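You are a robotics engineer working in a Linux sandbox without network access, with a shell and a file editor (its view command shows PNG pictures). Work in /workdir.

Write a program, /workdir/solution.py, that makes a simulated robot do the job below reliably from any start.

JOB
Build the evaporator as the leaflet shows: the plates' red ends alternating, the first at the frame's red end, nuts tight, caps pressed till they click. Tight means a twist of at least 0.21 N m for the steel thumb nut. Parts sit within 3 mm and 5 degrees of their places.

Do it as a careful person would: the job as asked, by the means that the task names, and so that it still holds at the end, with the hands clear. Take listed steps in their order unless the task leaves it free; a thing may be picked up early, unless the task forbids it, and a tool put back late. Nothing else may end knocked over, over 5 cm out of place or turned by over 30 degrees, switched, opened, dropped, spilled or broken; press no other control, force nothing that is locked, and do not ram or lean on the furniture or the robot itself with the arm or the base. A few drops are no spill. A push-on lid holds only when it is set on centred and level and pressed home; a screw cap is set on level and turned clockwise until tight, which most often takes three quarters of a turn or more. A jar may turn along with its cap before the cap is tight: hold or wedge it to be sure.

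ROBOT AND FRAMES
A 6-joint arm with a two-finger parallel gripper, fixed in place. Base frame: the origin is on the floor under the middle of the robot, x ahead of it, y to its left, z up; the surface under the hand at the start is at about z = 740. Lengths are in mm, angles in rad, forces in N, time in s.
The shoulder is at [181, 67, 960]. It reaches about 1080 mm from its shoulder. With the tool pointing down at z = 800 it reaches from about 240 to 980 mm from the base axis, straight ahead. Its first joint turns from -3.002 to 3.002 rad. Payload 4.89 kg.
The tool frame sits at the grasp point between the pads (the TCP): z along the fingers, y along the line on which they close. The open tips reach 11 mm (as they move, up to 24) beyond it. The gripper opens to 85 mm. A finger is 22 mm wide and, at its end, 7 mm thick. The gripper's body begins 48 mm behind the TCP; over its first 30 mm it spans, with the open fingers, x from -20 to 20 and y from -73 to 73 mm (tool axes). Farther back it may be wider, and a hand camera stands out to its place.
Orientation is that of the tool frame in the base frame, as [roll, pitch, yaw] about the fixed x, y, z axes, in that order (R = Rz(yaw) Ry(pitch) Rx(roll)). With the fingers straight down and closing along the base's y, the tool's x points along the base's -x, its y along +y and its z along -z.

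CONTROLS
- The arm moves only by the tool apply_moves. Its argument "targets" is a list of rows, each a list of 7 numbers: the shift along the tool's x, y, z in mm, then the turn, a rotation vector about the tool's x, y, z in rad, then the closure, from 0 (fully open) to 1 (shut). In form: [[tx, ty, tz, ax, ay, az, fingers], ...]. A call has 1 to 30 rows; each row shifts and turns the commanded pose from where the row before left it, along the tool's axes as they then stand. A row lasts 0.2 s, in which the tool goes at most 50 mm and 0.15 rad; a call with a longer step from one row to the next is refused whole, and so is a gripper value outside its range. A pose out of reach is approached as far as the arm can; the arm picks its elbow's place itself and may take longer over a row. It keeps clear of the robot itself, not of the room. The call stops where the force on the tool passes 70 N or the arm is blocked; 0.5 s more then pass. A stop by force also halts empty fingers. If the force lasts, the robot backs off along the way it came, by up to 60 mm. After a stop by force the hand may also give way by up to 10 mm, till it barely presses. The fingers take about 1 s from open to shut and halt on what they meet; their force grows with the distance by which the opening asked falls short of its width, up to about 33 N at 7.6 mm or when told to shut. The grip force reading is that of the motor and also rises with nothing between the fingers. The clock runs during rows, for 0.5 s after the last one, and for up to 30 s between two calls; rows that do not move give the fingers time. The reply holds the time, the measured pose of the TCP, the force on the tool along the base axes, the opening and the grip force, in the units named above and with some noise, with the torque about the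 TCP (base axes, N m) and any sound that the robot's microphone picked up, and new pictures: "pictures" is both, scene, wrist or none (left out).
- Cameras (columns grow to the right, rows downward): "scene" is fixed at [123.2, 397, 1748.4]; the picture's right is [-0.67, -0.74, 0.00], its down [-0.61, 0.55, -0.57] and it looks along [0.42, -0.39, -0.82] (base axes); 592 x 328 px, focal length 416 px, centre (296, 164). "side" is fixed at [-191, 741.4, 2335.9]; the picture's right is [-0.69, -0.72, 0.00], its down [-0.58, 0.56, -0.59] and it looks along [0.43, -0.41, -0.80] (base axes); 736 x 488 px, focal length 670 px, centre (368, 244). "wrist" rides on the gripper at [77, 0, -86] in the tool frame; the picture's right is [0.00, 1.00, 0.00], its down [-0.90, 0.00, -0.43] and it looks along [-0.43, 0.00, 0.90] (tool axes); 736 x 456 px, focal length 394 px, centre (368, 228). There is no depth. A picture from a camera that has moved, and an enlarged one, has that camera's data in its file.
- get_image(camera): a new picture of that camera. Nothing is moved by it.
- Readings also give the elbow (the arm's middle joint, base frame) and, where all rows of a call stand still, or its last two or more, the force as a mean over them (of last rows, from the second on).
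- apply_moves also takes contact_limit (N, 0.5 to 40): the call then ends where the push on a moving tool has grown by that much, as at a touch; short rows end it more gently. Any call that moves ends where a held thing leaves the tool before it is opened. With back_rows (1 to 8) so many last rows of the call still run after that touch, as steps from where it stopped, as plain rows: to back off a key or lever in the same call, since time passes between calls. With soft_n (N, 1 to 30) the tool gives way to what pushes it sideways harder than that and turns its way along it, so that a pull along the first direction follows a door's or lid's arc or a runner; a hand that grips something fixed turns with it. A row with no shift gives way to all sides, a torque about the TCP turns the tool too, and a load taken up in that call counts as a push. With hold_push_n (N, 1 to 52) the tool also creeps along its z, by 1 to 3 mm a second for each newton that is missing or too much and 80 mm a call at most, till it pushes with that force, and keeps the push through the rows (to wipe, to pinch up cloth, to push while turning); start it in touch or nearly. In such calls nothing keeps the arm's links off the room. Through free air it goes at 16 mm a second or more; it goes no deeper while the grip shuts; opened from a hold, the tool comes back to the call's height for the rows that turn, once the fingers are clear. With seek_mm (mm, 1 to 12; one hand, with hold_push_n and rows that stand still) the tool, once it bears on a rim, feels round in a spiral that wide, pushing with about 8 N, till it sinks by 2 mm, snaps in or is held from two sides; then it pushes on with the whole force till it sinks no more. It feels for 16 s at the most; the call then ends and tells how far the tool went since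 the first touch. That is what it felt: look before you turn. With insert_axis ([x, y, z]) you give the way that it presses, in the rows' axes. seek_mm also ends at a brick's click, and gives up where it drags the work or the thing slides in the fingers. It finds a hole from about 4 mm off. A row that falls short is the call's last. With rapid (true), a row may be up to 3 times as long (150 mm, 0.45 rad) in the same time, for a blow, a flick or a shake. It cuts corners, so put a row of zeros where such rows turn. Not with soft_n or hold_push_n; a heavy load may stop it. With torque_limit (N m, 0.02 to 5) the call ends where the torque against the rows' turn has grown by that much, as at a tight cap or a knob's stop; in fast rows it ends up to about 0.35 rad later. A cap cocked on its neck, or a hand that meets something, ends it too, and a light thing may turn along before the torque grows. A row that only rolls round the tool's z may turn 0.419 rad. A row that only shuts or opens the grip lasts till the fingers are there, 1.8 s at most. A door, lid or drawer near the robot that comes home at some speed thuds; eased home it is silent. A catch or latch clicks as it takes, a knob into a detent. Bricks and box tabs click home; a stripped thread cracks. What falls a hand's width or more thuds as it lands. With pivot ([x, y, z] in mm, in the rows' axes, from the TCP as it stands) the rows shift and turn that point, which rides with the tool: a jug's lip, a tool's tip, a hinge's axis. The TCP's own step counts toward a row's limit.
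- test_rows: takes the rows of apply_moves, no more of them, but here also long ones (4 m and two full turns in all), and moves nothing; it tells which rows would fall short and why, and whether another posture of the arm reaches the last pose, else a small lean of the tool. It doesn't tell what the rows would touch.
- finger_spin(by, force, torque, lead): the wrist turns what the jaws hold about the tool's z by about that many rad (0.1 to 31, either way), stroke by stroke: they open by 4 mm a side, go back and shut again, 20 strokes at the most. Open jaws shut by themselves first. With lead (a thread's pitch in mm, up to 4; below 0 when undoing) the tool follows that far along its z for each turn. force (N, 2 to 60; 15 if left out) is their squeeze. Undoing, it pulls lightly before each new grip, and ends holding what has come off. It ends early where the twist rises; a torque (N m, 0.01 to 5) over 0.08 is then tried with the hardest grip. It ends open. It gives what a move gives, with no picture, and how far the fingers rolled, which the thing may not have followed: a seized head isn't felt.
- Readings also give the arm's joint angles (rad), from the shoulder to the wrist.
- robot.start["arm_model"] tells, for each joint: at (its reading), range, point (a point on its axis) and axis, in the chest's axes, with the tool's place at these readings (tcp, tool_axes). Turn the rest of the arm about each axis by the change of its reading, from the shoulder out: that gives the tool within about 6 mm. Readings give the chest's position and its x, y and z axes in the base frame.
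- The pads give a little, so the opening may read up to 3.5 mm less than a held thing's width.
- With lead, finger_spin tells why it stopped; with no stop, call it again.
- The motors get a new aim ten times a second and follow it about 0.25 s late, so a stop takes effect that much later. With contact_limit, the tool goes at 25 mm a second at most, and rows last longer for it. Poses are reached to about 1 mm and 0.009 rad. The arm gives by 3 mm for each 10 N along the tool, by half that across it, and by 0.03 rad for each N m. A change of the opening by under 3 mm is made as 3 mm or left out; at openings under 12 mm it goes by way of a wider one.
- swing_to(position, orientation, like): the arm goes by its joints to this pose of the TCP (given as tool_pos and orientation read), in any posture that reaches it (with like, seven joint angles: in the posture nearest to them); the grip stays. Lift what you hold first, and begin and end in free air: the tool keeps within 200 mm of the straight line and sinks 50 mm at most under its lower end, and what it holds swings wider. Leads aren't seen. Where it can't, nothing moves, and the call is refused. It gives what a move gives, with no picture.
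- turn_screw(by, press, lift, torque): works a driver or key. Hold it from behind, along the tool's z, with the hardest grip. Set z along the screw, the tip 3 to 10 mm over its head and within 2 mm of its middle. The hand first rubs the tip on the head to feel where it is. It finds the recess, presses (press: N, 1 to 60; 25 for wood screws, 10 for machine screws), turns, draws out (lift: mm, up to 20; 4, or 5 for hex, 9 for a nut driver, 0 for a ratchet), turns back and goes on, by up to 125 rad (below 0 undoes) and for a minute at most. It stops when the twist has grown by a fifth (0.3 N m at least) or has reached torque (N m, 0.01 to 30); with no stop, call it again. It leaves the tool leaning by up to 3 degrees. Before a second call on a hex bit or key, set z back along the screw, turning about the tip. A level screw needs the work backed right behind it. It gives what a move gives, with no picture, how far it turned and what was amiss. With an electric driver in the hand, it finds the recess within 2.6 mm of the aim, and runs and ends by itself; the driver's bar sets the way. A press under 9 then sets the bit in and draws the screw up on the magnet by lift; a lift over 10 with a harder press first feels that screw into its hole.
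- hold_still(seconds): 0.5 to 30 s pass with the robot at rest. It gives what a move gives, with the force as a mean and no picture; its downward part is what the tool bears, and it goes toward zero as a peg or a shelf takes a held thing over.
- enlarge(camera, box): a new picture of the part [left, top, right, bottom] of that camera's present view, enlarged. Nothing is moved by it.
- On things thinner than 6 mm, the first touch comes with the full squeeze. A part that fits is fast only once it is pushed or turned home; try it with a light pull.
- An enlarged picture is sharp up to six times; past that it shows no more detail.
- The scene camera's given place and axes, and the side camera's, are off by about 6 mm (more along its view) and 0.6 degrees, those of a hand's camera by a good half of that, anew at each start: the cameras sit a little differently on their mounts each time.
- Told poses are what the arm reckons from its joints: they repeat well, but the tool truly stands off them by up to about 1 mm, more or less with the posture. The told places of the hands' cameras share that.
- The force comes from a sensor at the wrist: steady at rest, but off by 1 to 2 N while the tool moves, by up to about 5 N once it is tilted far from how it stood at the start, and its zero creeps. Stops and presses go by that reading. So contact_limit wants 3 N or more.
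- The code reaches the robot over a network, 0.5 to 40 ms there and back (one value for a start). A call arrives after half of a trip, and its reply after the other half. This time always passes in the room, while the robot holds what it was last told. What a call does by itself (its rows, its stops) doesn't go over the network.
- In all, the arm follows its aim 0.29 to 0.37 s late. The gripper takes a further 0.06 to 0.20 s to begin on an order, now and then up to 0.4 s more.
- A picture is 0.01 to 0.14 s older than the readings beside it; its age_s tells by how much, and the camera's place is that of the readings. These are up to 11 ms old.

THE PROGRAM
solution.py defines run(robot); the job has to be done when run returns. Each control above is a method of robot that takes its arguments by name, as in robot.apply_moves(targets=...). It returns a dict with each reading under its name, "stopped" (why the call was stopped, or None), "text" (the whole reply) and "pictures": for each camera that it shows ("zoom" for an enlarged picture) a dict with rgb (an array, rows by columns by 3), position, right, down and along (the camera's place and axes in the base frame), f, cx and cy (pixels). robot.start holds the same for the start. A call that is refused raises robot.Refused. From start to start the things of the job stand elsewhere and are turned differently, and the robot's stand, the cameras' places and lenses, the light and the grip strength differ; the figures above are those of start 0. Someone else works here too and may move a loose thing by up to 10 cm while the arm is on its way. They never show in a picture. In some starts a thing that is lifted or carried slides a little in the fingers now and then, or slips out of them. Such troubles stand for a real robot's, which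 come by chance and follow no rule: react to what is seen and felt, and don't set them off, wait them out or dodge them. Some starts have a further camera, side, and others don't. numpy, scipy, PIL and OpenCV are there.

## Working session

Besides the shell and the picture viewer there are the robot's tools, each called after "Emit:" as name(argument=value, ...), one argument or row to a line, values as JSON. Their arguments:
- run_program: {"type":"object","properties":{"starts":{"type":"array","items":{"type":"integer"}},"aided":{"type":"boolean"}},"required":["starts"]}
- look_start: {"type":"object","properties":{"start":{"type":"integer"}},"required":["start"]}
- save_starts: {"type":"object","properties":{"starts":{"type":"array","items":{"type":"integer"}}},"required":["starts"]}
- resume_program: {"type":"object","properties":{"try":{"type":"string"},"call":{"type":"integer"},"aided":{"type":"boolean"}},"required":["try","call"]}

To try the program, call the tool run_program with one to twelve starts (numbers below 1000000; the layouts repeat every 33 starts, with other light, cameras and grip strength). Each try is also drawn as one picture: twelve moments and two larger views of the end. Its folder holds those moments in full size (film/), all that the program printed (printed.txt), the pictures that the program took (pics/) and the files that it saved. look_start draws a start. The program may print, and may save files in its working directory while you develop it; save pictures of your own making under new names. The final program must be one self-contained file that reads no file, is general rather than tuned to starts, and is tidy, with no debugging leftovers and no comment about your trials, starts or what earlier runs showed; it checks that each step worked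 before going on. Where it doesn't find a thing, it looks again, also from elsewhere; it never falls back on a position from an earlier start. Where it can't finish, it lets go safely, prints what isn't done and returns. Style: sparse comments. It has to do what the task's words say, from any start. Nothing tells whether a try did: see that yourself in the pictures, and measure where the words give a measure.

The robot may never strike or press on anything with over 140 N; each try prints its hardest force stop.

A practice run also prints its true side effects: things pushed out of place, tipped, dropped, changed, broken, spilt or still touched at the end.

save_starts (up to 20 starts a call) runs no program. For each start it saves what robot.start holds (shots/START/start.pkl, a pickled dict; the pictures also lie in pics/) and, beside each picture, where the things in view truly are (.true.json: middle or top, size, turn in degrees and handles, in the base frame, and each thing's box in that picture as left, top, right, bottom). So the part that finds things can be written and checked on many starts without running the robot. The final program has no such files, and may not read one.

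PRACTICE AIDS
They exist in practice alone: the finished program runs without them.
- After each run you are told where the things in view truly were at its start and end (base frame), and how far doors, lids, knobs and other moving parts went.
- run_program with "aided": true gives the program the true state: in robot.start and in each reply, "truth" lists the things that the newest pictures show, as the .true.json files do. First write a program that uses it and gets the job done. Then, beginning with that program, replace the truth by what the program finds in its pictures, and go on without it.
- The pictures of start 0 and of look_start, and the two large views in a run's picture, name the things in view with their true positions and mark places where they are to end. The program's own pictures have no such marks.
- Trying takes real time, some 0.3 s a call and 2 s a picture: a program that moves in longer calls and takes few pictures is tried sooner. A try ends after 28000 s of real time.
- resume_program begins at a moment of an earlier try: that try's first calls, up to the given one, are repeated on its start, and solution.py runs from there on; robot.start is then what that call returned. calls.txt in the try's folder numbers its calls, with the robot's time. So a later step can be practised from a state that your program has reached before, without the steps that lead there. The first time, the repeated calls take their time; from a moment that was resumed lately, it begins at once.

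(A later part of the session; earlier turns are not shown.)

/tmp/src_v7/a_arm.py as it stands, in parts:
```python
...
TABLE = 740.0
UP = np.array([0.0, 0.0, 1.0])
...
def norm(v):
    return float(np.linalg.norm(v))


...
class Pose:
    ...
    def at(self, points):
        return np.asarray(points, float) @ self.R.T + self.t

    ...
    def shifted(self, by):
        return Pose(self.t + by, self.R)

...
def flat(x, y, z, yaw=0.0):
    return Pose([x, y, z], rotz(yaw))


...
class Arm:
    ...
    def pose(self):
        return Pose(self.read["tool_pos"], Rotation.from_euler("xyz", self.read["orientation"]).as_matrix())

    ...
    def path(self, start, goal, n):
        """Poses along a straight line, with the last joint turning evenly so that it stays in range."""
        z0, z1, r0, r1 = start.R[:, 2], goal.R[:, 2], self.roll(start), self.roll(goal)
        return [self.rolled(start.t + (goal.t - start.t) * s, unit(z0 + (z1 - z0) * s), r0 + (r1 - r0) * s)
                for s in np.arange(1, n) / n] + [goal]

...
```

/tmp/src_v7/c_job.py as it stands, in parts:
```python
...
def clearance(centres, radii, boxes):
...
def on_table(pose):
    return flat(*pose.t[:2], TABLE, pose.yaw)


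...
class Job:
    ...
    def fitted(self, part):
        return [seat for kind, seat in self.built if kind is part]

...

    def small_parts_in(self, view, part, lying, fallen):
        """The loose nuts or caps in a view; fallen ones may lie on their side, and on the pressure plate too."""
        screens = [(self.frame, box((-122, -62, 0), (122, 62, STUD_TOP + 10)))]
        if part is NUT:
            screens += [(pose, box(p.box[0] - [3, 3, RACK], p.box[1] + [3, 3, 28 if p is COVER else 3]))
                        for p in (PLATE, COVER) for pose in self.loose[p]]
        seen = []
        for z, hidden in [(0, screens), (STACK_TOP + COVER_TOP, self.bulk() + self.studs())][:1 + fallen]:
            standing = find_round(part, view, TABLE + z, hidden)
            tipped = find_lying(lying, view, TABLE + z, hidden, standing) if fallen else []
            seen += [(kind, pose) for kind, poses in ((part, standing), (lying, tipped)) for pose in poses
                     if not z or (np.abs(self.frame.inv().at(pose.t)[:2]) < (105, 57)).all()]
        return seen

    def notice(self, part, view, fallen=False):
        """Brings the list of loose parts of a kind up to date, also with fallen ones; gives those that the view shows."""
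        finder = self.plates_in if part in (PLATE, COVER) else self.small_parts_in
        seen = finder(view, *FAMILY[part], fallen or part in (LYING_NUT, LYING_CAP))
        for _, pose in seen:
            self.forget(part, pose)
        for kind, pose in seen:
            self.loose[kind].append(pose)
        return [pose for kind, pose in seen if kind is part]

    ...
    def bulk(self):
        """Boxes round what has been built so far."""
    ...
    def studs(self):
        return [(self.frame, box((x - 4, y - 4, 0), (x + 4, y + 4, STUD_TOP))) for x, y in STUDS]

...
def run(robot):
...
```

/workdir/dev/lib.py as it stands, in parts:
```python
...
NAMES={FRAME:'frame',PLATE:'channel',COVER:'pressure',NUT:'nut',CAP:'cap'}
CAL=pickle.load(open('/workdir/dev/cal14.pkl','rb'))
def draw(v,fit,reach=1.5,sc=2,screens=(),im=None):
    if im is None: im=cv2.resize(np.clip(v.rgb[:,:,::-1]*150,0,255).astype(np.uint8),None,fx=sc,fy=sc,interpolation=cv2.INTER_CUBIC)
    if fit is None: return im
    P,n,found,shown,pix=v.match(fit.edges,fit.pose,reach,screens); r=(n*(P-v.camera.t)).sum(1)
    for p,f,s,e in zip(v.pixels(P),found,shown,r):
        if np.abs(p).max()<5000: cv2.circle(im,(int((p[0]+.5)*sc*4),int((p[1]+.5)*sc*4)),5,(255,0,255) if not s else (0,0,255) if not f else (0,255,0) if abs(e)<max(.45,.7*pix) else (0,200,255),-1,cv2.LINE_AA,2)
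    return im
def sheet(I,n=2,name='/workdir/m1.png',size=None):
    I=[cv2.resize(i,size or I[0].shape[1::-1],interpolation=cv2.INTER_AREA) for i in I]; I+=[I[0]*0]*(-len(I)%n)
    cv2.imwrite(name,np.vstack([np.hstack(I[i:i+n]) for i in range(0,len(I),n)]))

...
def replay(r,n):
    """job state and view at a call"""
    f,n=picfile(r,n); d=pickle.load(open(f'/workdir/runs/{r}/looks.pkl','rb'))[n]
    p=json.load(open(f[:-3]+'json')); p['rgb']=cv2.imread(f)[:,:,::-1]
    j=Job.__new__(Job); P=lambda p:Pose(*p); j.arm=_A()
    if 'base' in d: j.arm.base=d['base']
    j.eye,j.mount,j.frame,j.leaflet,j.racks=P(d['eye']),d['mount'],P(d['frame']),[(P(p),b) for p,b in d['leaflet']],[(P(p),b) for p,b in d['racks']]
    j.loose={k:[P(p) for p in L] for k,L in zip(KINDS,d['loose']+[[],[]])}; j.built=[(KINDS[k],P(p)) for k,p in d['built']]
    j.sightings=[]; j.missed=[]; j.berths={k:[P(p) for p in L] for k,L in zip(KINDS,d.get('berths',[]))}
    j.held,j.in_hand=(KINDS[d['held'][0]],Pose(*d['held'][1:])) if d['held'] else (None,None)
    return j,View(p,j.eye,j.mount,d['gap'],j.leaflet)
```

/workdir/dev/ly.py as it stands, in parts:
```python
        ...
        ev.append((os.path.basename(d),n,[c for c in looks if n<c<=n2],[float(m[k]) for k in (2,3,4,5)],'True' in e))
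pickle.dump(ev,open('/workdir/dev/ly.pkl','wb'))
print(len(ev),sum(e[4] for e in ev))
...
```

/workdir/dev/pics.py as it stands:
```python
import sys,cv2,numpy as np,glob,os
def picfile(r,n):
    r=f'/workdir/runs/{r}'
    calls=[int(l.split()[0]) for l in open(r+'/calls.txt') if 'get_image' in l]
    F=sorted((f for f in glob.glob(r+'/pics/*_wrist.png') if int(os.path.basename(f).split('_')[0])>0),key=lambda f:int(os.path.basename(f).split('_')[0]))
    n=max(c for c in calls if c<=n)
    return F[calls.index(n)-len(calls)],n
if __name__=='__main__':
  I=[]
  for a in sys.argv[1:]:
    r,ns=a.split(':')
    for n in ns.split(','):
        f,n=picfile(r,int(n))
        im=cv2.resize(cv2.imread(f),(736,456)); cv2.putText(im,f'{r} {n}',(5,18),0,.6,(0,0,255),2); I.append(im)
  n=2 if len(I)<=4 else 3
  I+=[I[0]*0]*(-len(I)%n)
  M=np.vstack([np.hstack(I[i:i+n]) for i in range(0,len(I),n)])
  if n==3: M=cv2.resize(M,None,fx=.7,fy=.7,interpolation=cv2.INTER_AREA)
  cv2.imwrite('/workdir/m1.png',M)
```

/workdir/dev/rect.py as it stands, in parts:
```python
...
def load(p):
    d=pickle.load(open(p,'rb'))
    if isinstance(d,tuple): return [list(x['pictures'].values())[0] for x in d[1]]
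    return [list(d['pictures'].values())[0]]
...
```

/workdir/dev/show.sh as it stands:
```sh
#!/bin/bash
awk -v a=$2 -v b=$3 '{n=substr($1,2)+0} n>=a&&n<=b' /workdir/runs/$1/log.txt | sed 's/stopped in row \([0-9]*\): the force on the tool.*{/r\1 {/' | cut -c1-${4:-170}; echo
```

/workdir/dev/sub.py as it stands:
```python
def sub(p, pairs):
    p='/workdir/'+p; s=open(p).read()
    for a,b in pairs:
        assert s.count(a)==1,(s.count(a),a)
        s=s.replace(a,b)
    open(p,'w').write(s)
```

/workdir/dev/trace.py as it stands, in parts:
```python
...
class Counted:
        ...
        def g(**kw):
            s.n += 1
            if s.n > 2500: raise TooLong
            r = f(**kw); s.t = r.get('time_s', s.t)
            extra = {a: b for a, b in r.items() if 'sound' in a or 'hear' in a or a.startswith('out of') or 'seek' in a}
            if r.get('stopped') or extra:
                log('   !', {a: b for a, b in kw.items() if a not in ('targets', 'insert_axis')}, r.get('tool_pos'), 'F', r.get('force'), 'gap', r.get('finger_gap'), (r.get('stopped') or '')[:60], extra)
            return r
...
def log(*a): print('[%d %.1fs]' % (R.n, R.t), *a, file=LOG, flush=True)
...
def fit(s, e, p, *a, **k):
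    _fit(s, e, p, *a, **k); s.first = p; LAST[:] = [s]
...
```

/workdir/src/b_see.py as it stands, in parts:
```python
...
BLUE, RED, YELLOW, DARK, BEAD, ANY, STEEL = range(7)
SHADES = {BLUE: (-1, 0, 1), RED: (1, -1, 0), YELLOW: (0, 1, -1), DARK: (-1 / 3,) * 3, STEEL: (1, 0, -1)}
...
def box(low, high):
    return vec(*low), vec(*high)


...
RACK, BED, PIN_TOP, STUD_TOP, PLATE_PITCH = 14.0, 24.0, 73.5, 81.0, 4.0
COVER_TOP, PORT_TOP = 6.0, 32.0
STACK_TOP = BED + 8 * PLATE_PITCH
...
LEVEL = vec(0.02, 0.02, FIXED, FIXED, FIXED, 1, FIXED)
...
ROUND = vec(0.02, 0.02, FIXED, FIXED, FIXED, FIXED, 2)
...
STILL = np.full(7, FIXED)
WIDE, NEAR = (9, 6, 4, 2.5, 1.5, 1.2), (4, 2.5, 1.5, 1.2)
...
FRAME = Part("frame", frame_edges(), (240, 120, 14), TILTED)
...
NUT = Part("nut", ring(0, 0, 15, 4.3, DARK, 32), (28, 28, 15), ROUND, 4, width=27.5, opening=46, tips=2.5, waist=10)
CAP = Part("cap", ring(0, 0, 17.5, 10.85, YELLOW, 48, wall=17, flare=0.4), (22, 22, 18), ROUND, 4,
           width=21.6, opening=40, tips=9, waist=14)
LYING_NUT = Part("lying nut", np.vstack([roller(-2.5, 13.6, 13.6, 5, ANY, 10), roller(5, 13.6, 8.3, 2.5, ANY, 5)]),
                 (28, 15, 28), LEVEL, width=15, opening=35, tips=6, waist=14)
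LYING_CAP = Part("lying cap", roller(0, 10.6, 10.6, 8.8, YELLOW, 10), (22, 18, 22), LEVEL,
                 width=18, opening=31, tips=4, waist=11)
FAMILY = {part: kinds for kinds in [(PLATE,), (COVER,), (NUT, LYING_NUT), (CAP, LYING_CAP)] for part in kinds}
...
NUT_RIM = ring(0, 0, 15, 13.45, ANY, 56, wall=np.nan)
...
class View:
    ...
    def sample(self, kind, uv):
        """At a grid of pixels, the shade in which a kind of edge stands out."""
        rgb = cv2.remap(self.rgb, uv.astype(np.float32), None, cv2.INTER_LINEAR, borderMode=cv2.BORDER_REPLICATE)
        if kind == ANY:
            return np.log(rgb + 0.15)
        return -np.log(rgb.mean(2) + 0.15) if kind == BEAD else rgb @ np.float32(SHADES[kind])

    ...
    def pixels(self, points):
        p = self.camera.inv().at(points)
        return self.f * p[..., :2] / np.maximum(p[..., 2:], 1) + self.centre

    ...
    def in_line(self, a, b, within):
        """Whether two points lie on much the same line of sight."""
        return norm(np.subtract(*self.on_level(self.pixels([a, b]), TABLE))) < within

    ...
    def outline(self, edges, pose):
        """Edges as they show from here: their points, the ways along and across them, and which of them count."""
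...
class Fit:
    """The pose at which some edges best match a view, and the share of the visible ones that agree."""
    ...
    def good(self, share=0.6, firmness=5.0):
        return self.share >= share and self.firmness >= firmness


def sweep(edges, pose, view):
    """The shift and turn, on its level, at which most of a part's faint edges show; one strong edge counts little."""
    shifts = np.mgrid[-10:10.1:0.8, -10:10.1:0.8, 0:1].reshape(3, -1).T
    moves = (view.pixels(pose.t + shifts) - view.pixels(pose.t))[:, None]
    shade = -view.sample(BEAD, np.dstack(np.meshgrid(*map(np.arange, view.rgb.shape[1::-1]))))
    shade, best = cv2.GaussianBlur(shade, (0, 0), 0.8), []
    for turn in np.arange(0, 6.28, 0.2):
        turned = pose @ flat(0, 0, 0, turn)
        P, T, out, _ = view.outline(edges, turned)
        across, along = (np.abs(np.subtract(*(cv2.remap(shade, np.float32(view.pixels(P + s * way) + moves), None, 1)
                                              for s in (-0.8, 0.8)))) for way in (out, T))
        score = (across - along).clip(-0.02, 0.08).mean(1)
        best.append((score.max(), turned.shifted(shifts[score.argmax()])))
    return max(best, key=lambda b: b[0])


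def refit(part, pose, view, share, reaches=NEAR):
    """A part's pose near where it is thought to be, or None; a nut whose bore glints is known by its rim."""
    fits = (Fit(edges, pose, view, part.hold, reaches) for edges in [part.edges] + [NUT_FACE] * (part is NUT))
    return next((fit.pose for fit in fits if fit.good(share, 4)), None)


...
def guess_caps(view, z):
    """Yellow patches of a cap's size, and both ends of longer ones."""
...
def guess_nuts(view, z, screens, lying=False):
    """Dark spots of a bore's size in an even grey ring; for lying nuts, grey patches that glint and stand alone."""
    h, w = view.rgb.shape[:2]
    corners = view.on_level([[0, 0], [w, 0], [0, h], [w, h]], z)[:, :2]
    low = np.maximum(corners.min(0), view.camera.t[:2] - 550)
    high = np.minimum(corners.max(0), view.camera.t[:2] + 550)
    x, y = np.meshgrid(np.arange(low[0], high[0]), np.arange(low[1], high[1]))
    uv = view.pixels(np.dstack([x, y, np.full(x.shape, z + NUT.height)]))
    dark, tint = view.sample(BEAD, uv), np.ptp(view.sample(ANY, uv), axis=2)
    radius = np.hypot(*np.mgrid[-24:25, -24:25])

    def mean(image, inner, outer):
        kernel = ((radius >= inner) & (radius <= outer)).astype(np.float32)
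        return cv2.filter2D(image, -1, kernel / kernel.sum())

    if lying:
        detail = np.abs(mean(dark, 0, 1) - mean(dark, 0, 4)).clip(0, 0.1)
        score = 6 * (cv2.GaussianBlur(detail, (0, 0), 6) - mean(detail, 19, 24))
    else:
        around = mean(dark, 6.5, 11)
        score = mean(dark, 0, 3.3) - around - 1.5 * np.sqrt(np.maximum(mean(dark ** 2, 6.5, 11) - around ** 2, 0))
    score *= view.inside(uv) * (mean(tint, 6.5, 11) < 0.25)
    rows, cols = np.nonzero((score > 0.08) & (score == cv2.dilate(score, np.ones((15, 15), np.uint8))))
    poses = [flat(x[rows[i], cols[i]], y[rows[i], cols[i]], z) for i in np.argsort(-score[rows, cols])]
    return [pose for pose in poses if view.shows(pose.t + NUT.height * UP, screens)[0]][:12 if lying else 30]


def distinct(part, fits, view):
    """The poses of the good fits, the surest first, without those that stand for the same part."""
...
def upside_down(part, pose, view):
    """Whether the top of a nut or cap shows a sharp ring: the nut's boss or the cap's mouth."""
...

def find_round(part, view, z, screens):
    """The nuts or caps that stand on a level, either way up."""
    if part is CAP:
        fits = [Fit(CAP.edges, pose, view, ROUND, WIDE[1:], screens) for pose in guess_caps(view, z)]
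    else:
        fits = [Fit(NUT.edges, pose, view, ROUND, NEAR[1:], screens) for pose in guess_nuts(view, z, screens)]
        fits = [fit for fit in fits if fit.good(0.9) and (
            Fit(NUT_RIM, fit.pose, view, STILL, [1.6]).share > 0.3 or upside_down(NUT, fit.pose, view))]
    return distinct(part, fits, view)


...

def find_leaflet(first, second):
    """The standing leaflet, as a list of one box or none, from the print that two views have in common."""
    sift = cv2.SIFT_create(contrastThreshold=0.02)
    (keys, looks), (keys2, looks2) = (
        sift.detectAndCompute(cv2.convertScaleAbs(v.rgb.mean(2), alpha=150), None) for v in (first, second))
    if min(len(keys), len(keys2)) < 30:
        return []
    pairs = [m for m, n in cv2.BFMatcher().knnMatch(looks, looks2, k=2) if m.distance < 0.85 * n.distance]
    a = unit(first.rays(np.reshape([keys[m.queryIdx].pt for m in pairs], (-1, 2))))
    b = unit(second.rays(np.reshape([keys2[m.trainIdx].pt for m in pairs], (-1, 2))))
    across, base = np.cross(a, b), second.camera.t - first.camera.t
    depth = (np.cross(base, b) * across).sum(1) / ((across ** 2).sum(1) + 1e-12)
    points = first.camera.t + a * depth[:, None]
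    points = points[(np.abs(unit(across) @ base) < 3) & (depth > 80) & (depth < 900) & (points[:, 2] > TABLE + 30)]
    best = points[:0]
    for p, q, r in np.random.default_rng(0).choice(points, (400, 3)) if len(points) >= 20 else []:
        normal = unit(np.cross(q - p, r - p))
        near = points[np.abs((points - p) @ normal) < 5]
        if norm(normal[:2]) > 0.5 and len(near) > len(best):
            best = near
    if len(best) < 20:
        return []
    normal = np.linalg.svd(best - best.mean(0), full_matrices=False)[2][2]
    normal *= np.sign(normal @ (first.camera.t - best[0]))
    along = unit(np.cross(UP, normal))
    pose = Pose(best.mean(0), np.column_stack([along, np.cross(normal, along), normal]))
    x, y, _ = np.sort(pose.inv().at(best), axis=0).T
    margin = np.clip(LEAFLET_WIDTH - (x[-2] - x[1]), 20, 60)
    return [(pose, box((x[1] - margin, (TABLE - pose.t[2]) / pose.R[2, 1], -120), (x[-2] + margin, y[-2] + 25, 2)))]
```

View /workdir/m1.png

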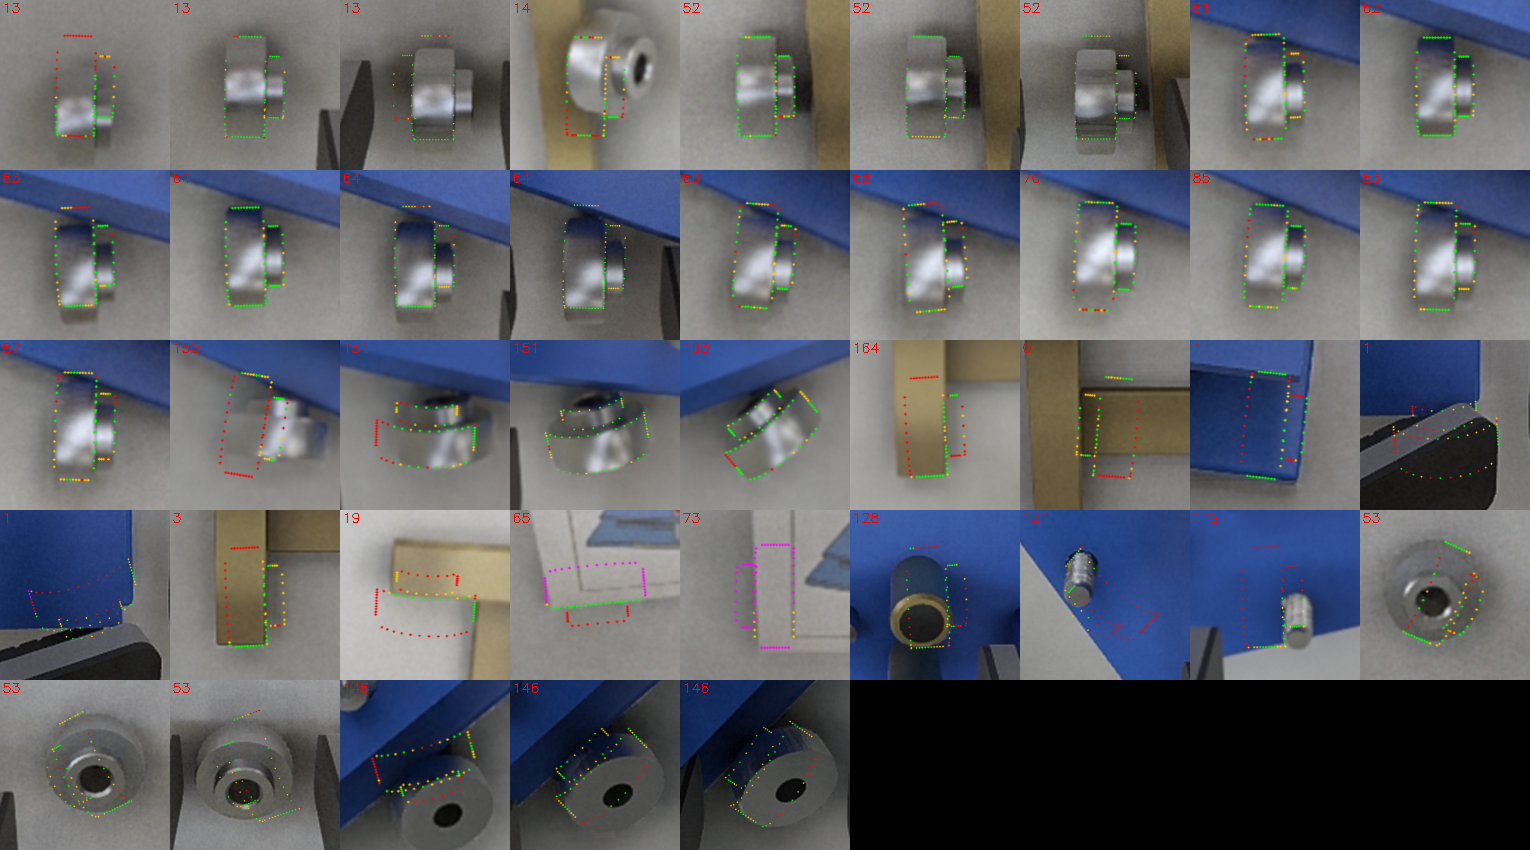

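```bash
cd /workdir && cat > /tmp/e3.py <<'EOF'
import sys,re; sys.path.insert(0,'/workdir/dev')
s=open('/workdir/src/b_see.py').read()
a=s.index('def sweep('); b=s.index('def refit(')
s=s[:a]+'''def sweep(edges, pose, view):
    """The shifts and turns, on its level, at which most of a part's faint edges show; a strong one counts no more."""
    shifts, turns = np.mgrid[-12:12.1:0.8, -12:12.1:0.8, 0:1].reshape(3, -1).T, np.arange(0, 6.28, 0.2)
    moves = (view.pixels(pose.t + shifts) - view.pixels(pose.t))[:, None]
    shade, scores = cv2.GaussianBlur(np.log(view.rgb.mean(2) + 0.15), (0, 0), 0.8), []
    for turn in turns:
        P, T, out, _ = view.outline(edges, pose @ flat(0, 0, 0, turn))
        across, along = (np.abs(np.subtract(*(cv2.remap(shade, np.float32(view.pixels(P + s * way) + moves), None, 1)
                                              for s in (-0.8, 0.8)))) for way in (out, T))
        score = (across - along).clip(-0.02, CLIP).mean(1).reshape(31, 31)
        scores.append((score * (score == cv2.dilate(score, np.ones((5, 5), np.uint8)))).ravel())
    best = np.unravel_index(np.argsort(scores, axis=None)[-TOPK:], np.shape(scores))
    return [(pose @ flat(0, 0, 0, turns[i])).shifted(shifts[k]) for i, k in zip(*best)]


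CLIP, TOPK = 0.05, 16


'''+s[b:]
open('/workdir/src/b_see.py','w').write(s)
EOF
python /tmp/e3.py && cat > dev/ly2.py <<'EOF'
import sys,re,glob,os,pickle
sys.path.insert(0,'/workdir/dev')
import lib
from lib import *
ev=pickle.load(open('/workdir/dev/ly.pkl','rb'))
TR={13:(851.5,-406.2,-68),52:(576.5,190.3,-5),150:(615.8,-432.1,166)}
for k in (61,62,63,64,66,68,70,85,86,87): TR[k]=(552.5,-445.7,72)
TR[151]=TR[163]=TR[150]
D=[]
for k in [13,14,52,61,62,63,64,66,68,70,85,86,87,150,151,163,164,0,1,3,19,65,73,128,131,149,53,146]:
    r,n,cs,p,ok=ev[k]
    for c in cs[:3]:
        j,v=replay(r,c)
        if not j.held: D.append((k,p,v))
for clip,top,re_ in [(0.03,16,NEAR[2:]),(0.05,16,NEAR[2:]),(0.08,16,NEAR[2:]),(0.05,32,NEAR[2:]),(0.03,32,NEAR[2:]),(0.05,16,NEAR[1:]),(0.02,32,NEAR[2:])]:
    lib.CLIP,lib.TOPK=clip,top; good=[];bad=[];ph=[]
    for k,p,v in D:
        f=max((Fit(LYING_NUT.edges,q,v,LEVEL,re_) for q in sweep(LYING_NUT.edges,flat(*p[:3]),v)),key=lambda f:f.count)
        if k in TR:
            e=norm(f.pose.t[:2]-TR[k][:2]); a=abs((np.degrees(f.pose.yaw)-TR[k][2]+180)%360-180)
            (good if e<1.5 and a<8 else bad).append((k,round(f.share,2),round(e,1)))
        else: ph.append(round(f.share,2))
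    print(clip,top,len(re_),'good',len(good),sorted(g[1] for g in good),'\n   bad',bad,'\n   ph',sorted(ph)[-5:])
EOF
python dev/ly2.py
```

```text
0.03 16 2 good 15 [0.63, 0.63, 0.65, 0.66, 0.69, 0.74, 0.74, 0.75, 0.76, 0.82, 0.82, 0.84, 0.87, 0.88, 0.91] 
   bad [(13, 0.47, 6.1), (13, 0.82, 4.2), (52, 0.78, 4.5), (66, 0.62, 3.4), (68, 0.47, 3.7), (87, 0.43, 3.5), (150, 0.47, 5.7)] 
   ph [0.51, 0.54, 0.54, 0.54, 0.57]
0.05 16 2 good 16 [0.63, 0.65, 0.65, 0.66, 0.69, 0.74, 0.74, 0.74, 0.75, 0.76, 0.81, 0.82, 0.84, 0.87, 0.88, 0.91] 
   bad [(13, 0.82, 4.2), (52, 0.78, 4.5), (66, 0.62, 3.4), (68, 0.47, 3.7), (87, 0.47, 4.8), (150, 0.47, 5.7)] 
   ph [0.51, 0.54, 0.54, 0.54, 0.95]
0.08 16 2 good 16 [0.63, 0.65, 0.66, 0.68, 0.69, 0.72, 0.74, 0.74, 0.75, 0.76, 0.82, 0.82, 0.82, 0.87, 0.88, 0.91] 
   bad [(13, 0.82, 4.2), (52, 0.78, 4.5), (66, 0.62, 3.4), (68, 0.49, 4.7), (87, 0.49, 6.5), (150, 0.47, 5.7)] 
   ph [0.51, 0.54, 0.54, 0.54, 0.95]
0.05 32 2 good 16 [0.63, 0.65, 0.65, 0.66, 0.69, 0.74, 0.74, 0.74, 0.75, 0.76, 0.81, 0.82, 0.84, 0.87, 0.88, 0.91] 
   bad [(13, 0.82, 4.2), (52, 0.78, 4.5), (66, 0.62, 3.4), (68, 0.49, 4.3), (87, 0.47, 4.8), (150, 0.47, 5.7)] 
   ph [0.51, 0.54, 0.54, 0.54, 0.63]
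0.03 32 2 good 16 [0.63, 0.63, 0.65, 0.66, 0.69, 0.69, 0.74, 0.74, 0.75, 0.76, 0.82, 0.82, 0.84, 0.87, 0.88, 0.91] 
   bad [(13, 0.82, 4.2), (52, 0.78, 4.5), (66, 0.62, 3.4), (68, 0.49, 4.3), (87, 0.47, 4.8), (150, 0.47, 5.7)] 
   ph [0.51, 0.54, 0.54, 0.54, 0.57]
0.05 16 3 good 17 [0.63, 0.66, 0.66, 0.66, 0.69, 0.69, 0.71, 0.72, 0.74, 0.74, 0.75, 0.79, 0.82, 0.82, 0.84, 0.87, 0.91] 
   bad [(13, 0.79, 4.2), (52, 0.78, 4.5), (68, 0.5, 3.7), (87, 0.47, 4.6), (150, 0.47, 5.7)] 
   ph [0.53, 0.53, 0.54, 0.54, 0.88]
0.02 32 2 good 13 [0.63, 0.65, 0.66, 0.69, 0.74, 0.75, 0.76, 0.82, 0.82, 0.84, 0.85, 0.88, 0.91] 
   bad [(13, 0.47, 6.1), (13, 0.82, 4.2), (52, 0.78, 4.5), (64, 0.68, 4.0), (66, 0.62, 3.4), (68, 0.47, 3.7), (70, 0.56, 2.5), (87, 0.44, 5.0), (150, 0.47, 5.7)] 
   ph [0.51, 0.51, 0.54, 0.54, 0.54]
```

```bash
cd /workdir && dev/show.sh 035_start76 245 360 200 | grep -E "take|DROP"; dev/show.sh 035_start63 505 700 200| grep -E "take nut|take ->"; python dev/pics.py 035_start76:261,289,339,356 035_start63:534,596
```

```text
[248 343.7s]  take -> True share 1.00 n 35 firm 11 z 740.0 gap 27.1 lean 0.00 roll -0.34
[248 343.7s] DROP at row 5 of 6 [ 649.3 -241.   875.9]
[249 346.4s] DROPPED [ 620.6 -419.9  876.4]
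[265 378.9s]  take lying nut [ 606.3 -444.6  802. ] y-176.4 tilt0.0
[267 384.9s]  take -> False share 0.32 n 14 firm 4 z 802.0 gap 37.0 lean 0.20 roll 2.15
[271 399.0s]  take lying nut [ 739.2 -297.1  740. ] y53.9 tilt0.0
[273 408.3s]  take -> False share 0.23 n 10 firm 0 z 740.0 gap 37.6 lean 0.20 roll 1.53
[273 408.3s]  take lying nut [ 775.9 -323.4  740. ] y59.9 tilt0.0
[275 413.3s]  take -> False share 0.23 n 10 firm 0 z 740.0 gap 37.6 lean 0.00 roll 1.51
[284 444.7s]  take nut [ 627.6 -430.   802. ] y0.0 tilt0.0
[291 461.2s]  take -> False share 0.20 n 11 firm 3 z 802.0 gap 46.5 lean 0.00 roll -1.50
[295 471.3s]  take lying nut [ 693.3 -263.5  740. ] y-124.2 tilt0.0
[297 477.5s]  take -> False share 0.27 n 12 firm 2 z 740.0 gap 37.0 lean 0.00 roll -1.56
[297 477.5s]  take lying nut [ 773.1 -321.3  740. ] y57.4 tilt0.0
[299 486.6s]  take -> False share 0.23 n 10 firm 0 z 740.0 gap 37.0 lean 0.00 roll 1.54
[326 573.8s]  take lying nut [ 395.1 -710.6  740. ] y-41.3 tilt0.0
[328 580.7s]  take -> False share 0.34 n 15 firm 6 z 740.0 gap 37.0 lean 0.20 roll -0.53
[339 616.3s]  take nut [ 625.3 -439.6  802. ] y-0.0 tilt0.0
[341 623.2s]  take -> False share 0.35 n 19 firm 6 z 802.0 gap 45.9 lean 0.10 roll -0.07
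[341 623.2s]  take lying nut [ 537.2 -485.   802. ] y48.1 tilt0.0
[343 627.2s]  take -> False share 0.41 n 18 firm 7 z 802.0 gap 37.0 lean 0.00 roll -0.27
[352 656.3s]  take nut [ 627.5 -430.   802. ] y0.0 tilt0.0
[358 671.4s]  take -> False share 0.18 n 10 firm 2 z 802.0 gap 46.5 lean 0.00 roll -1.50
[507 809.9s]  take -> False share 0.25 n 11 firm 4 z 740.0 gap 36.4 lean 0.01 roll 0.57
[509 815.8s]  take -> False share 0.36 n 16 firm 7 z 740.0 gap 36.4 lean 0.20 roll -0.36
[532 853.5s]  take nut [ 816.9 -324.5  740. ] y0.0 tilt0.0
[534 857.4s]  take -> False share 0.20 n 11 firm 4 z 740.0 gap 46.3 lean 0.00 roll 0.21
[560 903.7s]  take -> False share 0.43 n 19 firm 8 z 740.0 gap 37.2 lean 0.20 roll -0.37
[594 957.3s]  take nut [ 634.6 -534.2  802. ] y-0.0 tilt0.0
[596 964.4s]  take -> False share 0.10 n 6 firm 1 z 802.0 gap 46.3 lean 0.40 roll -0.33
[598 966.5s]  take -> False share 0.43 n 19 firm 9 z 740.0 gap 37.2 lean 0.20 roll 0.07
[632 1025.1s]  take -> False share 0.48 n 21 firm 8 z 740.0 gap 37.7 lean 0.00 roll -0.34
[658 1071.0s]  take -> False share 0.18 n 8 firm 1 z 740.0 gap 37.2 lean 0.01 roll 0.57
[681 1107.7s]  take nut [ 817.4 -325.1  740. ] y0.0 tilt0.0
[683 1112.3s]  take -> False share 0.14 n 8 firm 3 z 740.0 gap 46.3 lean 0.40 roll 0.51
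```

View /workdir/m1.png

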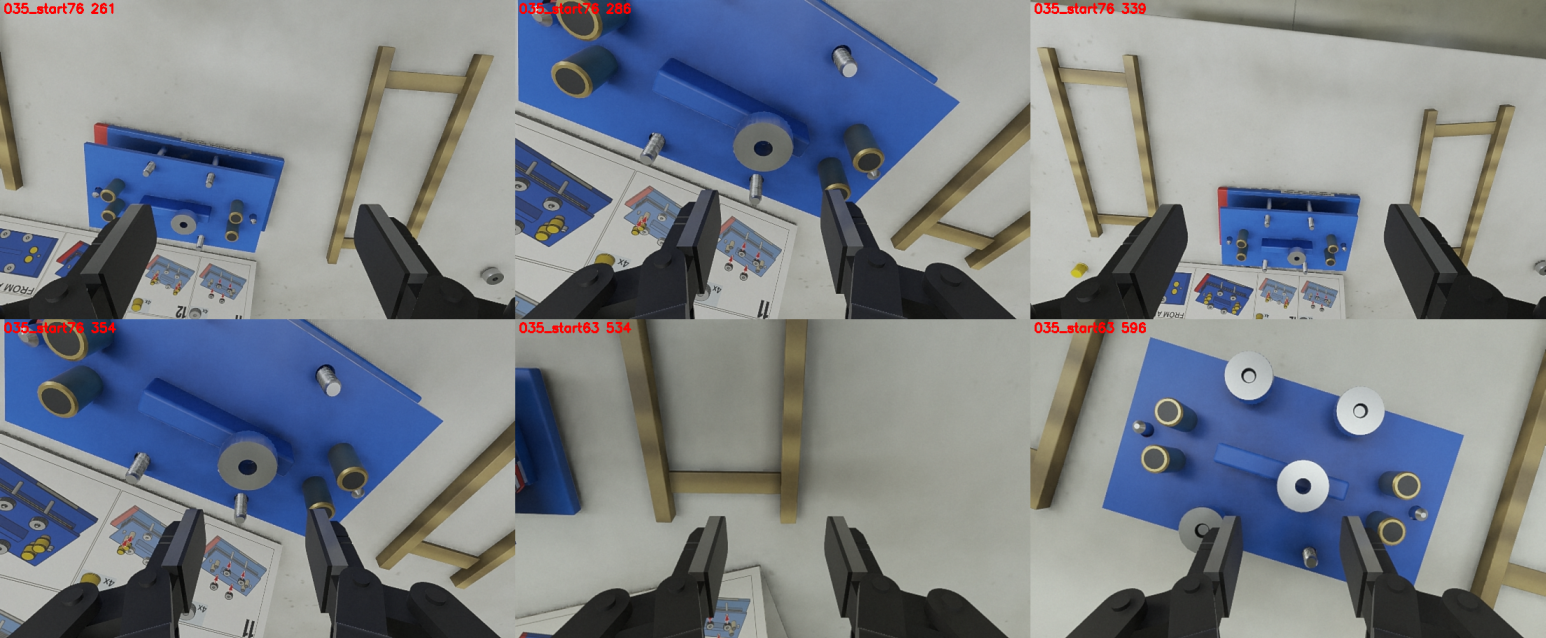

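```bash
cd /workdir && cat > /tmp/r.py <<'EOF'
import sys; sys.path.insert(0,'/workdir/dev')
from lib import *
I=[]
for r,c in [('035_start57',386),('035_start63',534),('035_start76',339),('035_start68',319)]:
    j,v=replay(r,c); im=draw(v,None,sc=1)
    for p,(lo,hi) in j.racks:
        q=v.pixels(p.at([[lo[0],lo[1],hi[2]],[hi[0],lo[1],hi[2]],[hi[0],hi[1],hi[2]],[lo[0],hi[1],hi[2]]]))
        if np.abs(q).max()<3000: cv2.polylines(im,[np.int32(q*4)],True,(0,0,255),1,cv2.LINE_AA,2)
    I.append(im)
sheet(I,2)
EOF
python /tmp/r.py
```

```text
(no output)
```

View /workdir/m1.png

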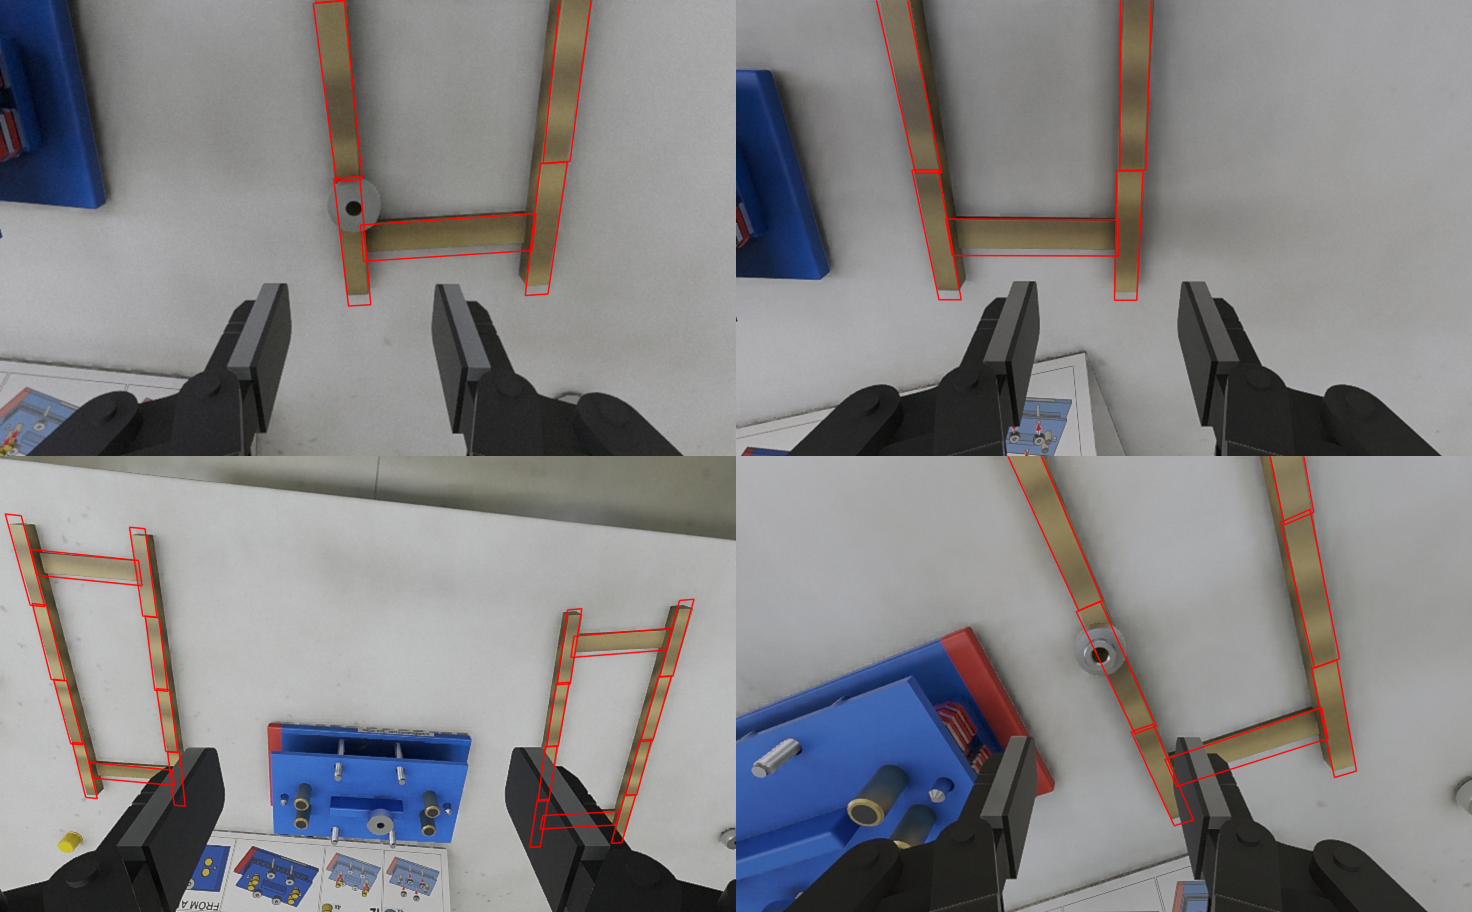

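```bash
cd /workdir && cat > /tmp/e4.py <<'EOF'
import sys,re; sys.path.insert(0,'/workdir/dev')
from sub import sub
s=open('/workdir/src/b_see.py').read()
a=s.index('def sweep('); b=s.index('def refit(')
s=s[:a]+s[b:]
a=s.index('def find_round('); b=s.index('def find_leaflet(')
s=s[:a]+'''def sweep(part, pose, view):
    """The shifts and turns of a lying part at which most of its edges show; a strong edge counts no more than a faint one."""
    shifts, turns = np.mgrid[-12:12.1:0.8, -12:12.1:0.8, 0:1].reshape(3, -1).T, np.arange(0, 6.28, 0.2)
    moves = (view.pixels(pose.t + shifts) - view.pixels(pose.t))[:, None]
    shade = np.log(view.rgb.mean(2) + 0.15) if part is LYING_NUT else view.rgb @ np.float32(SHADES[YELLOW]) / 4
    shade, scores = cv2.GaussianBlur(shade, (0, 0), 0.8), []
    for turn in turns:
        P, T, out, _ = view.outline(part.edges, pose @ flat(0, 0, 0, turn))
        across, along = (np.abs(np.subtract(*(cv2.remap(shade, np.float32(view.pixels(P + s * way) + moves), None, 1)
                                              for s in (-0.8, 0.8)))) for way in (out, T))
        score = (across - along).clip(-0.02, 0.05).mean(1).reshape(31, 31)
        scores.append((score * (score == cv2.dilate(score, np.ones((5, 5), np.uint8)))).ravel())
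    best = np.unravel_index(np.argsort(scores, axis=None)[-16:], np.shape(scores))
    return [(pose @ flat(0, 0, 0, turns[i])).shifted(shifts[k]) for i, k in zip(*best)]


def find_small(part, view, z, screens, possible):
    """The nuts or caps on a level, at places that are possible: standing either way up, or lying."""
    guesses = guess_caps(view, z) if CAP in FAMILY[part] else guess_nuts(view, z, screens, part is LYING_NUT)
    guesses = list(filter(possible, guesses))
    if part is CAP:
        fits = [Fit(CAP.edges, pose, view, ROUND, WIDE[1:], screens) for pose in guesses]
    elif part is NUT:
        fits = [Fit(NUT.edges, pose, view, ROUND, NEAR[1:], screens) for pose in guesses[:30]]
        fits = [fit for fit in fits if fit.good(0.9) and (
            Fit(NUT_RIM, fit.pose, view, STILL, [1.6]).share > 0.3 or upside_down(NUT, fit.pose, view))]
    else:
        fits = [Fit(part.edges, pose, view, LEVEL, NEAR[1:], screens)
                for guess in guesses[:12] for pose in sweep(part, guess, view)]
    return distinct(part, fits, view)


'''+s[b:]
open('/workdir/src/b_see.py','w').write(s)
sub('src/b_see.py',[('''screens)[0]][:12 if lying else 30]''','''screens)[0]]'''),
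('''COVER_TOP, PORT_TOP = 6.0, 32.0''','''COVER_TOP, HANDLE_TOP, PORT_TOP = 6.0, 26.0, 32.0''')])
s=open('/workdir/src/c_job.py').read()
a=s.index('    def small_parts_in('); b=s.index('    def notice(')
s=s[:a]+'''    def small_parts_in(self, view, part, lying, fallen):
        """The loose nuts or caps in a view; fallen ones may lie on their side, or rest on a rack or on what is built."""
        def possible(pose):
            rests = not z or clearance(pose.t[None], 0, [perch for perch in perches if abs(perch[1][1][2] - z) < 4]) < 3.4
            return rests and not any(view.in_line(pose.t, other.t, 18) for _, other in seen)

        screens = [(self.frame, box((-122, -62, 0), (122, 62, STUD_TOP + 10)))]
        if part is NUT:
            screens += [(pose, box(p.box[0] - [3, 3, RACK], p.box[1] + [3, 3, 28 if p is COVER else 3]))
                        for p in (PLATE, COVER) for pose in self.loose[p]]
        cover, handle = STACK_TOP + COVER_TOP, STACK_TOP + HANDLE_TOP
        perches = self.racks + self.bulk() + [(self.frame, FRAME.box)]
        levels = [(part, handle), (part, cover), (part, RACK), (part, 0), (lying, cover), (lying, 0)]
        seen = []
        for kind, z in levels if fallen else [(part, 0)]:
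            hidden = self.bulk() + self.studs() if z else screens
            seen += [(kind, pose) for pose in find_small(kind, view, TABLE + z, hidden, possible)]
        return seen

'''+s[b:]
open('/workdir/src/c_job.py','w').write(s)
EOF
python /tmp/e4.py && grep -n "find_round\|find_lying" -r src dev/*.py | head
```

```text
dev/t10.py:3:    j,v=replay('019_start16',n); a=find_round(CAP,v,740,[]); b=find_lying(LYING_CAP,v,740,[],a)
dev/t4.py:25:        f=[p for p in find_round(part,v,740,[]) if norm(p.t-st)<10]
dev/t6.py:11:        a=find_round(part,v,740,screens); b=find_lying(part,v,740,screens,a); dt=time.time()-t0
dev/t8.py:17:            a=find_round(part,v,740,screens); b=find_lying(part,v,740,screens,a)
```

```bash
cd /workdir && cat > /tmp/e5.py <<'EOF'
import sys,re; sys.path.insert(0,'/workdir/dev')
from sub import sub
s=open('/workdir/src/c_job.py').read()
a=s.index('    def small_parts_in('); b=s.index('    def notice(')
s=s[:a]+'''    def small_parts_in(self, view, part, lying, fallen):
        """The loose nuts or caps in a view; fallen ones may lie on their side, or rest on a rack or on what is built."""
        def possible(pose):
            rests = not ground or clearance([on_table(pose).t], 0, ground) < 1.5
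            return rests and not any(view.in_line(pose.t, other.t, 18) for _, other in seen)

        screens = [(self.frame, box((-122, -62, 0), (122, 62, STUD_TOP + 10)))]
        if part is NUT:
            screens += [(pose, box(p.box[0] - [3, 3, RACK], p.box[1] + [3, 3, 28 if p is COVER else 3]))
                        for p in (PLATE, COVER) for pose in self.loose[p]]
        handle = STACK_TOP + HANDLE_TOP, [(self.frame, box((-40, -6, 0), (40, 6, 1)))]
        cover = STACK_TOP + COVER_TOP, [(self.frame, COVER.box)]
        ledges, table = (RACK, self.racks + [(self.frame, FRAME.box)]), (0, [])
        levels = [(part, handle), (part, cover), (part, ledges), (part, table), (lying, cover), (lying, table)]
        seen = []
        for kind, (z, ground) in levels if fallen else [(part, table)]:
            hidden = self.bulk() + self.studs() if ground else screens
            seen += [(kind, pose) for pose in find_small(kind, view, TABLE + z, hidden, possible)]
        return seen

'''+s[b:]
open('/workdir/src/c_job.py','w').write(s)
EOF
python /tmp/e5.py && cat > dev/fs.py <<'EOF'
# run the fallen-mode finder on every hand-empty view after the cover is fitted
import sys,pickle,glob,os,time,re
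sys.path.insert(0,'/workdir/dev')
import lib
from lib import *
from multiprocessing import Pool
cv2.setNumThreads(1)
def job(a):
    r,c=a
    try: j,v=replay(r,c)
    except Exception as e: return r,c,[],0
    if j.held or not j.fitted(COVER): return r,c,[],0
    t=time.time(); part=NUT if len(j.fitted(NUT))<4 else CAP
    out=[]
    for k,p in j.small_parts_in(v,*FAMILY[part],True):
        f=Fit(k.edges,p,v,k.hold,[1.2]); im=draw(v,f,sc=2); s=int(2*56*v.f/norm(p.t-v.camera.t))
        uv=v.pixels(p.t+10*UP); cr=cv2.resize(cv2.getRectSubPix(im,(s,s),tuple(map(float,np.clip(2*uv,0,[1470,910])))),(96,96))
        out.append((k.name,p.t,f.share,f.count,cr))
    return r,c,out,time.time()-t
if __name__=='__main__':
    A=[]
    for d in sorted(glob.glob('/workdir/runs/'+sys.argv[1]+'_start*')):
        L=pickle.load(open(d+'/looks.pkl','rb')); cs=[c for c in L if not L[c]['held'] and len(L[c]['built'])>=9]
        A+=[(os.path.basename(d),c) for c in cs[::int(sys.argv[2])]]
    print(len(A),os.cpu_count())
    with Pool(os.cpu_count()) as P: R=P.map(job,A,4)
    pickle.dump(R,open('/workdir/dev/fs.pkl','wb')); print(np.mean([r[3] for r in R]),max(r[3] for r in R))
EOF
OMP_NUM_THREADS=1 OPENBLAS_NUM_THREADS=1 timeout 570 python dev/fs.py 035 3
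```

```text
573 2
```

```bash
cd /workdir && cat > /tmp/t.py <<'EOF'
import sys; sys.path.insert(0,'/workdir/dev')
import lib
from lib import *
import cProfile,pstats
def go():
  for r,c in [('035_start76',339),('035_start76',261),('035_start76',286),('035_start63',534),('035_start57',386),('035_start63',862),('035_start71',308)]:
    j,v=replay(r,c); t=time.time(); part=NUT if len(j.fitted(NUT))<4 else CAP
    print(r,c,[(k.name,p.t) for k,p in j.small_parts_in(v,*FAMILY[part],True)],round(time.time()-t,1))
cProfile.run('go()','/tmp/prof'); pstats.Stats('/tmp/prof').sort_stats('cumtime').print_stats(14)
EOF
python /tmp/t.py | cut -c1-220
```

```text
035_start76 339 [('nut', array([ 609.01, -427.47,  822.  ])), ('lying nut', array([ 578.77, -512.06,  802.  ]))] 4.0
035_start76 261 [('nut', array([ 608.36, -427.97,  822.  ]))] 3.7
035_start76 286 [('nut', array([ 608.13, -427.94,  822.  ])), ('lying nut', array([ 641.99, -377.35,  802.  ]))] 3.4
035_start63 534 [] 2.4
035_start57 386 [('nut', array([ 805.1 , -368.58,  754.  ]))] 2.6
035_start63 862 [('cap', array([ 429.34, -603.49,  754.  ])), ('cap', array([ 344.99, -838.32,  740.  ]))] 1.0
035_start71 308 [('lying nut', array([ 552.68, -445.1 ,  740.  ]))] 2.8
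Mon Dec 28 02:04:19 2026    /tmp/prof

         5915826 function calls (5915789 primitive calls) in 20.369 seconds

   Ordered by: cumulative time
   List reduced from 392 to 14 due to restriction <14>

   ncalls  tottime  percall  cumtime  percall filename:lineno(function)
        1    0.000    0.000   20.455   20.455 {built-in method builtins.exec}
        1    0.001    0.001   20.455   20.455 <string>:1(<module>)
        1    0.002    0.002   20.454   20.454 /tmp/t.py:5(go)
        7    0.001    0.000   19.906    2.844 /workdir/src/c_job.py:214(small_parts_in)
       42    0.016    0.000   19.903    0.474 /workdir/src/b_see.py:429(find_small)
       88    0.073    0.001    9.675    0.110 /workdir/src/b_see.py:413(sweep)
    16896    6.216    0.000    8.498    0.001 /workdir/src/b_see.py:421(<genexpr>)
     1443    0.003    0.000    6.123    0.004 /workdir/dev/lib.py:5(_f1)
     1443    0.091    0.000    6.120    0.004 /workdir/src/b_see.py:247(__init__)
     4347    0.450    0.000    5.104    0.001 /workdir/src/b_see.py:198(match)
       36    0.041    0.001    4.041    0.112 /workdir/src/b_see.py:354(guess_nuts)
     9939    1.266    0.000    3.100    0.000 /workdir/src/b_see.py:177(shows)
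   331450    2.906    0.000    2.906    0.000 {method 'reduce' of 'numpy.ufunc' objects}
    15683    2.348    0.000    2.348    0.000 {remap}
```

```bash
cd /workdir && cat > /tmp/e6.py <<'EOF'
import sys,re; sys.path.insert(0,'/workdir/dev')
from sub import sub
sub('src/b_see.py',[('''                for guess in guesses[:12] for pose in sweep(part, guess, view)]
''','''                for guess in guesses[:8] for pose in sweep(part, guess, view)]
        fits = [fit for fit in fits if part is LYING_CAP or is_grey(fit.pose, view)]
'''),
('''def sweep(part''','''def is_grey(pose, view):
    """Whether the wheel of a lying nut is without colour."""
    uv = view.pixels(pose.at([[(x, y, 26) for x in (-7, -3, 3, 7)] for y in (-5, -2.5, 0)]))
    return np.median(np.ptp(view.sample(ANY, uv), axis=2)) < 0.2


def sweep(part''')])
EOF
python /tmp/e6.py; OMP_NUM_THREADS=1 OPENBLAS_NUM_THREADS=1 timeout 570 python dev/fs.py 035 5; cat > dev/fs2.py <<'EOF'
import sys,pickle
sys.path.insert(0,'/workdir/dev')
from lib import *
R=pickle.load(open('/workdir/dev/fs.pkl','rb')); I=[]
for r,c,out,t in R:
    for name,p,sh,n,cr in out:
        if 'lying' in name or p[2]>741:
            cv2.putText(cr,'%s %d %.2f'%(name[0]+name[-3],p[2]-740,sh),(1,10),0,.36,(0,0,255),1); cv2.putText(cr,'%s %d'%(r[-2:],c),(1,93),0,.36,(0,0,255),1); I.append(cr)
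print(len(I)); sheet(I,16)
EOF
python dev/fs2.py
```

```text
344 2
1.6989003489183825 3.7359707355499268
118
```

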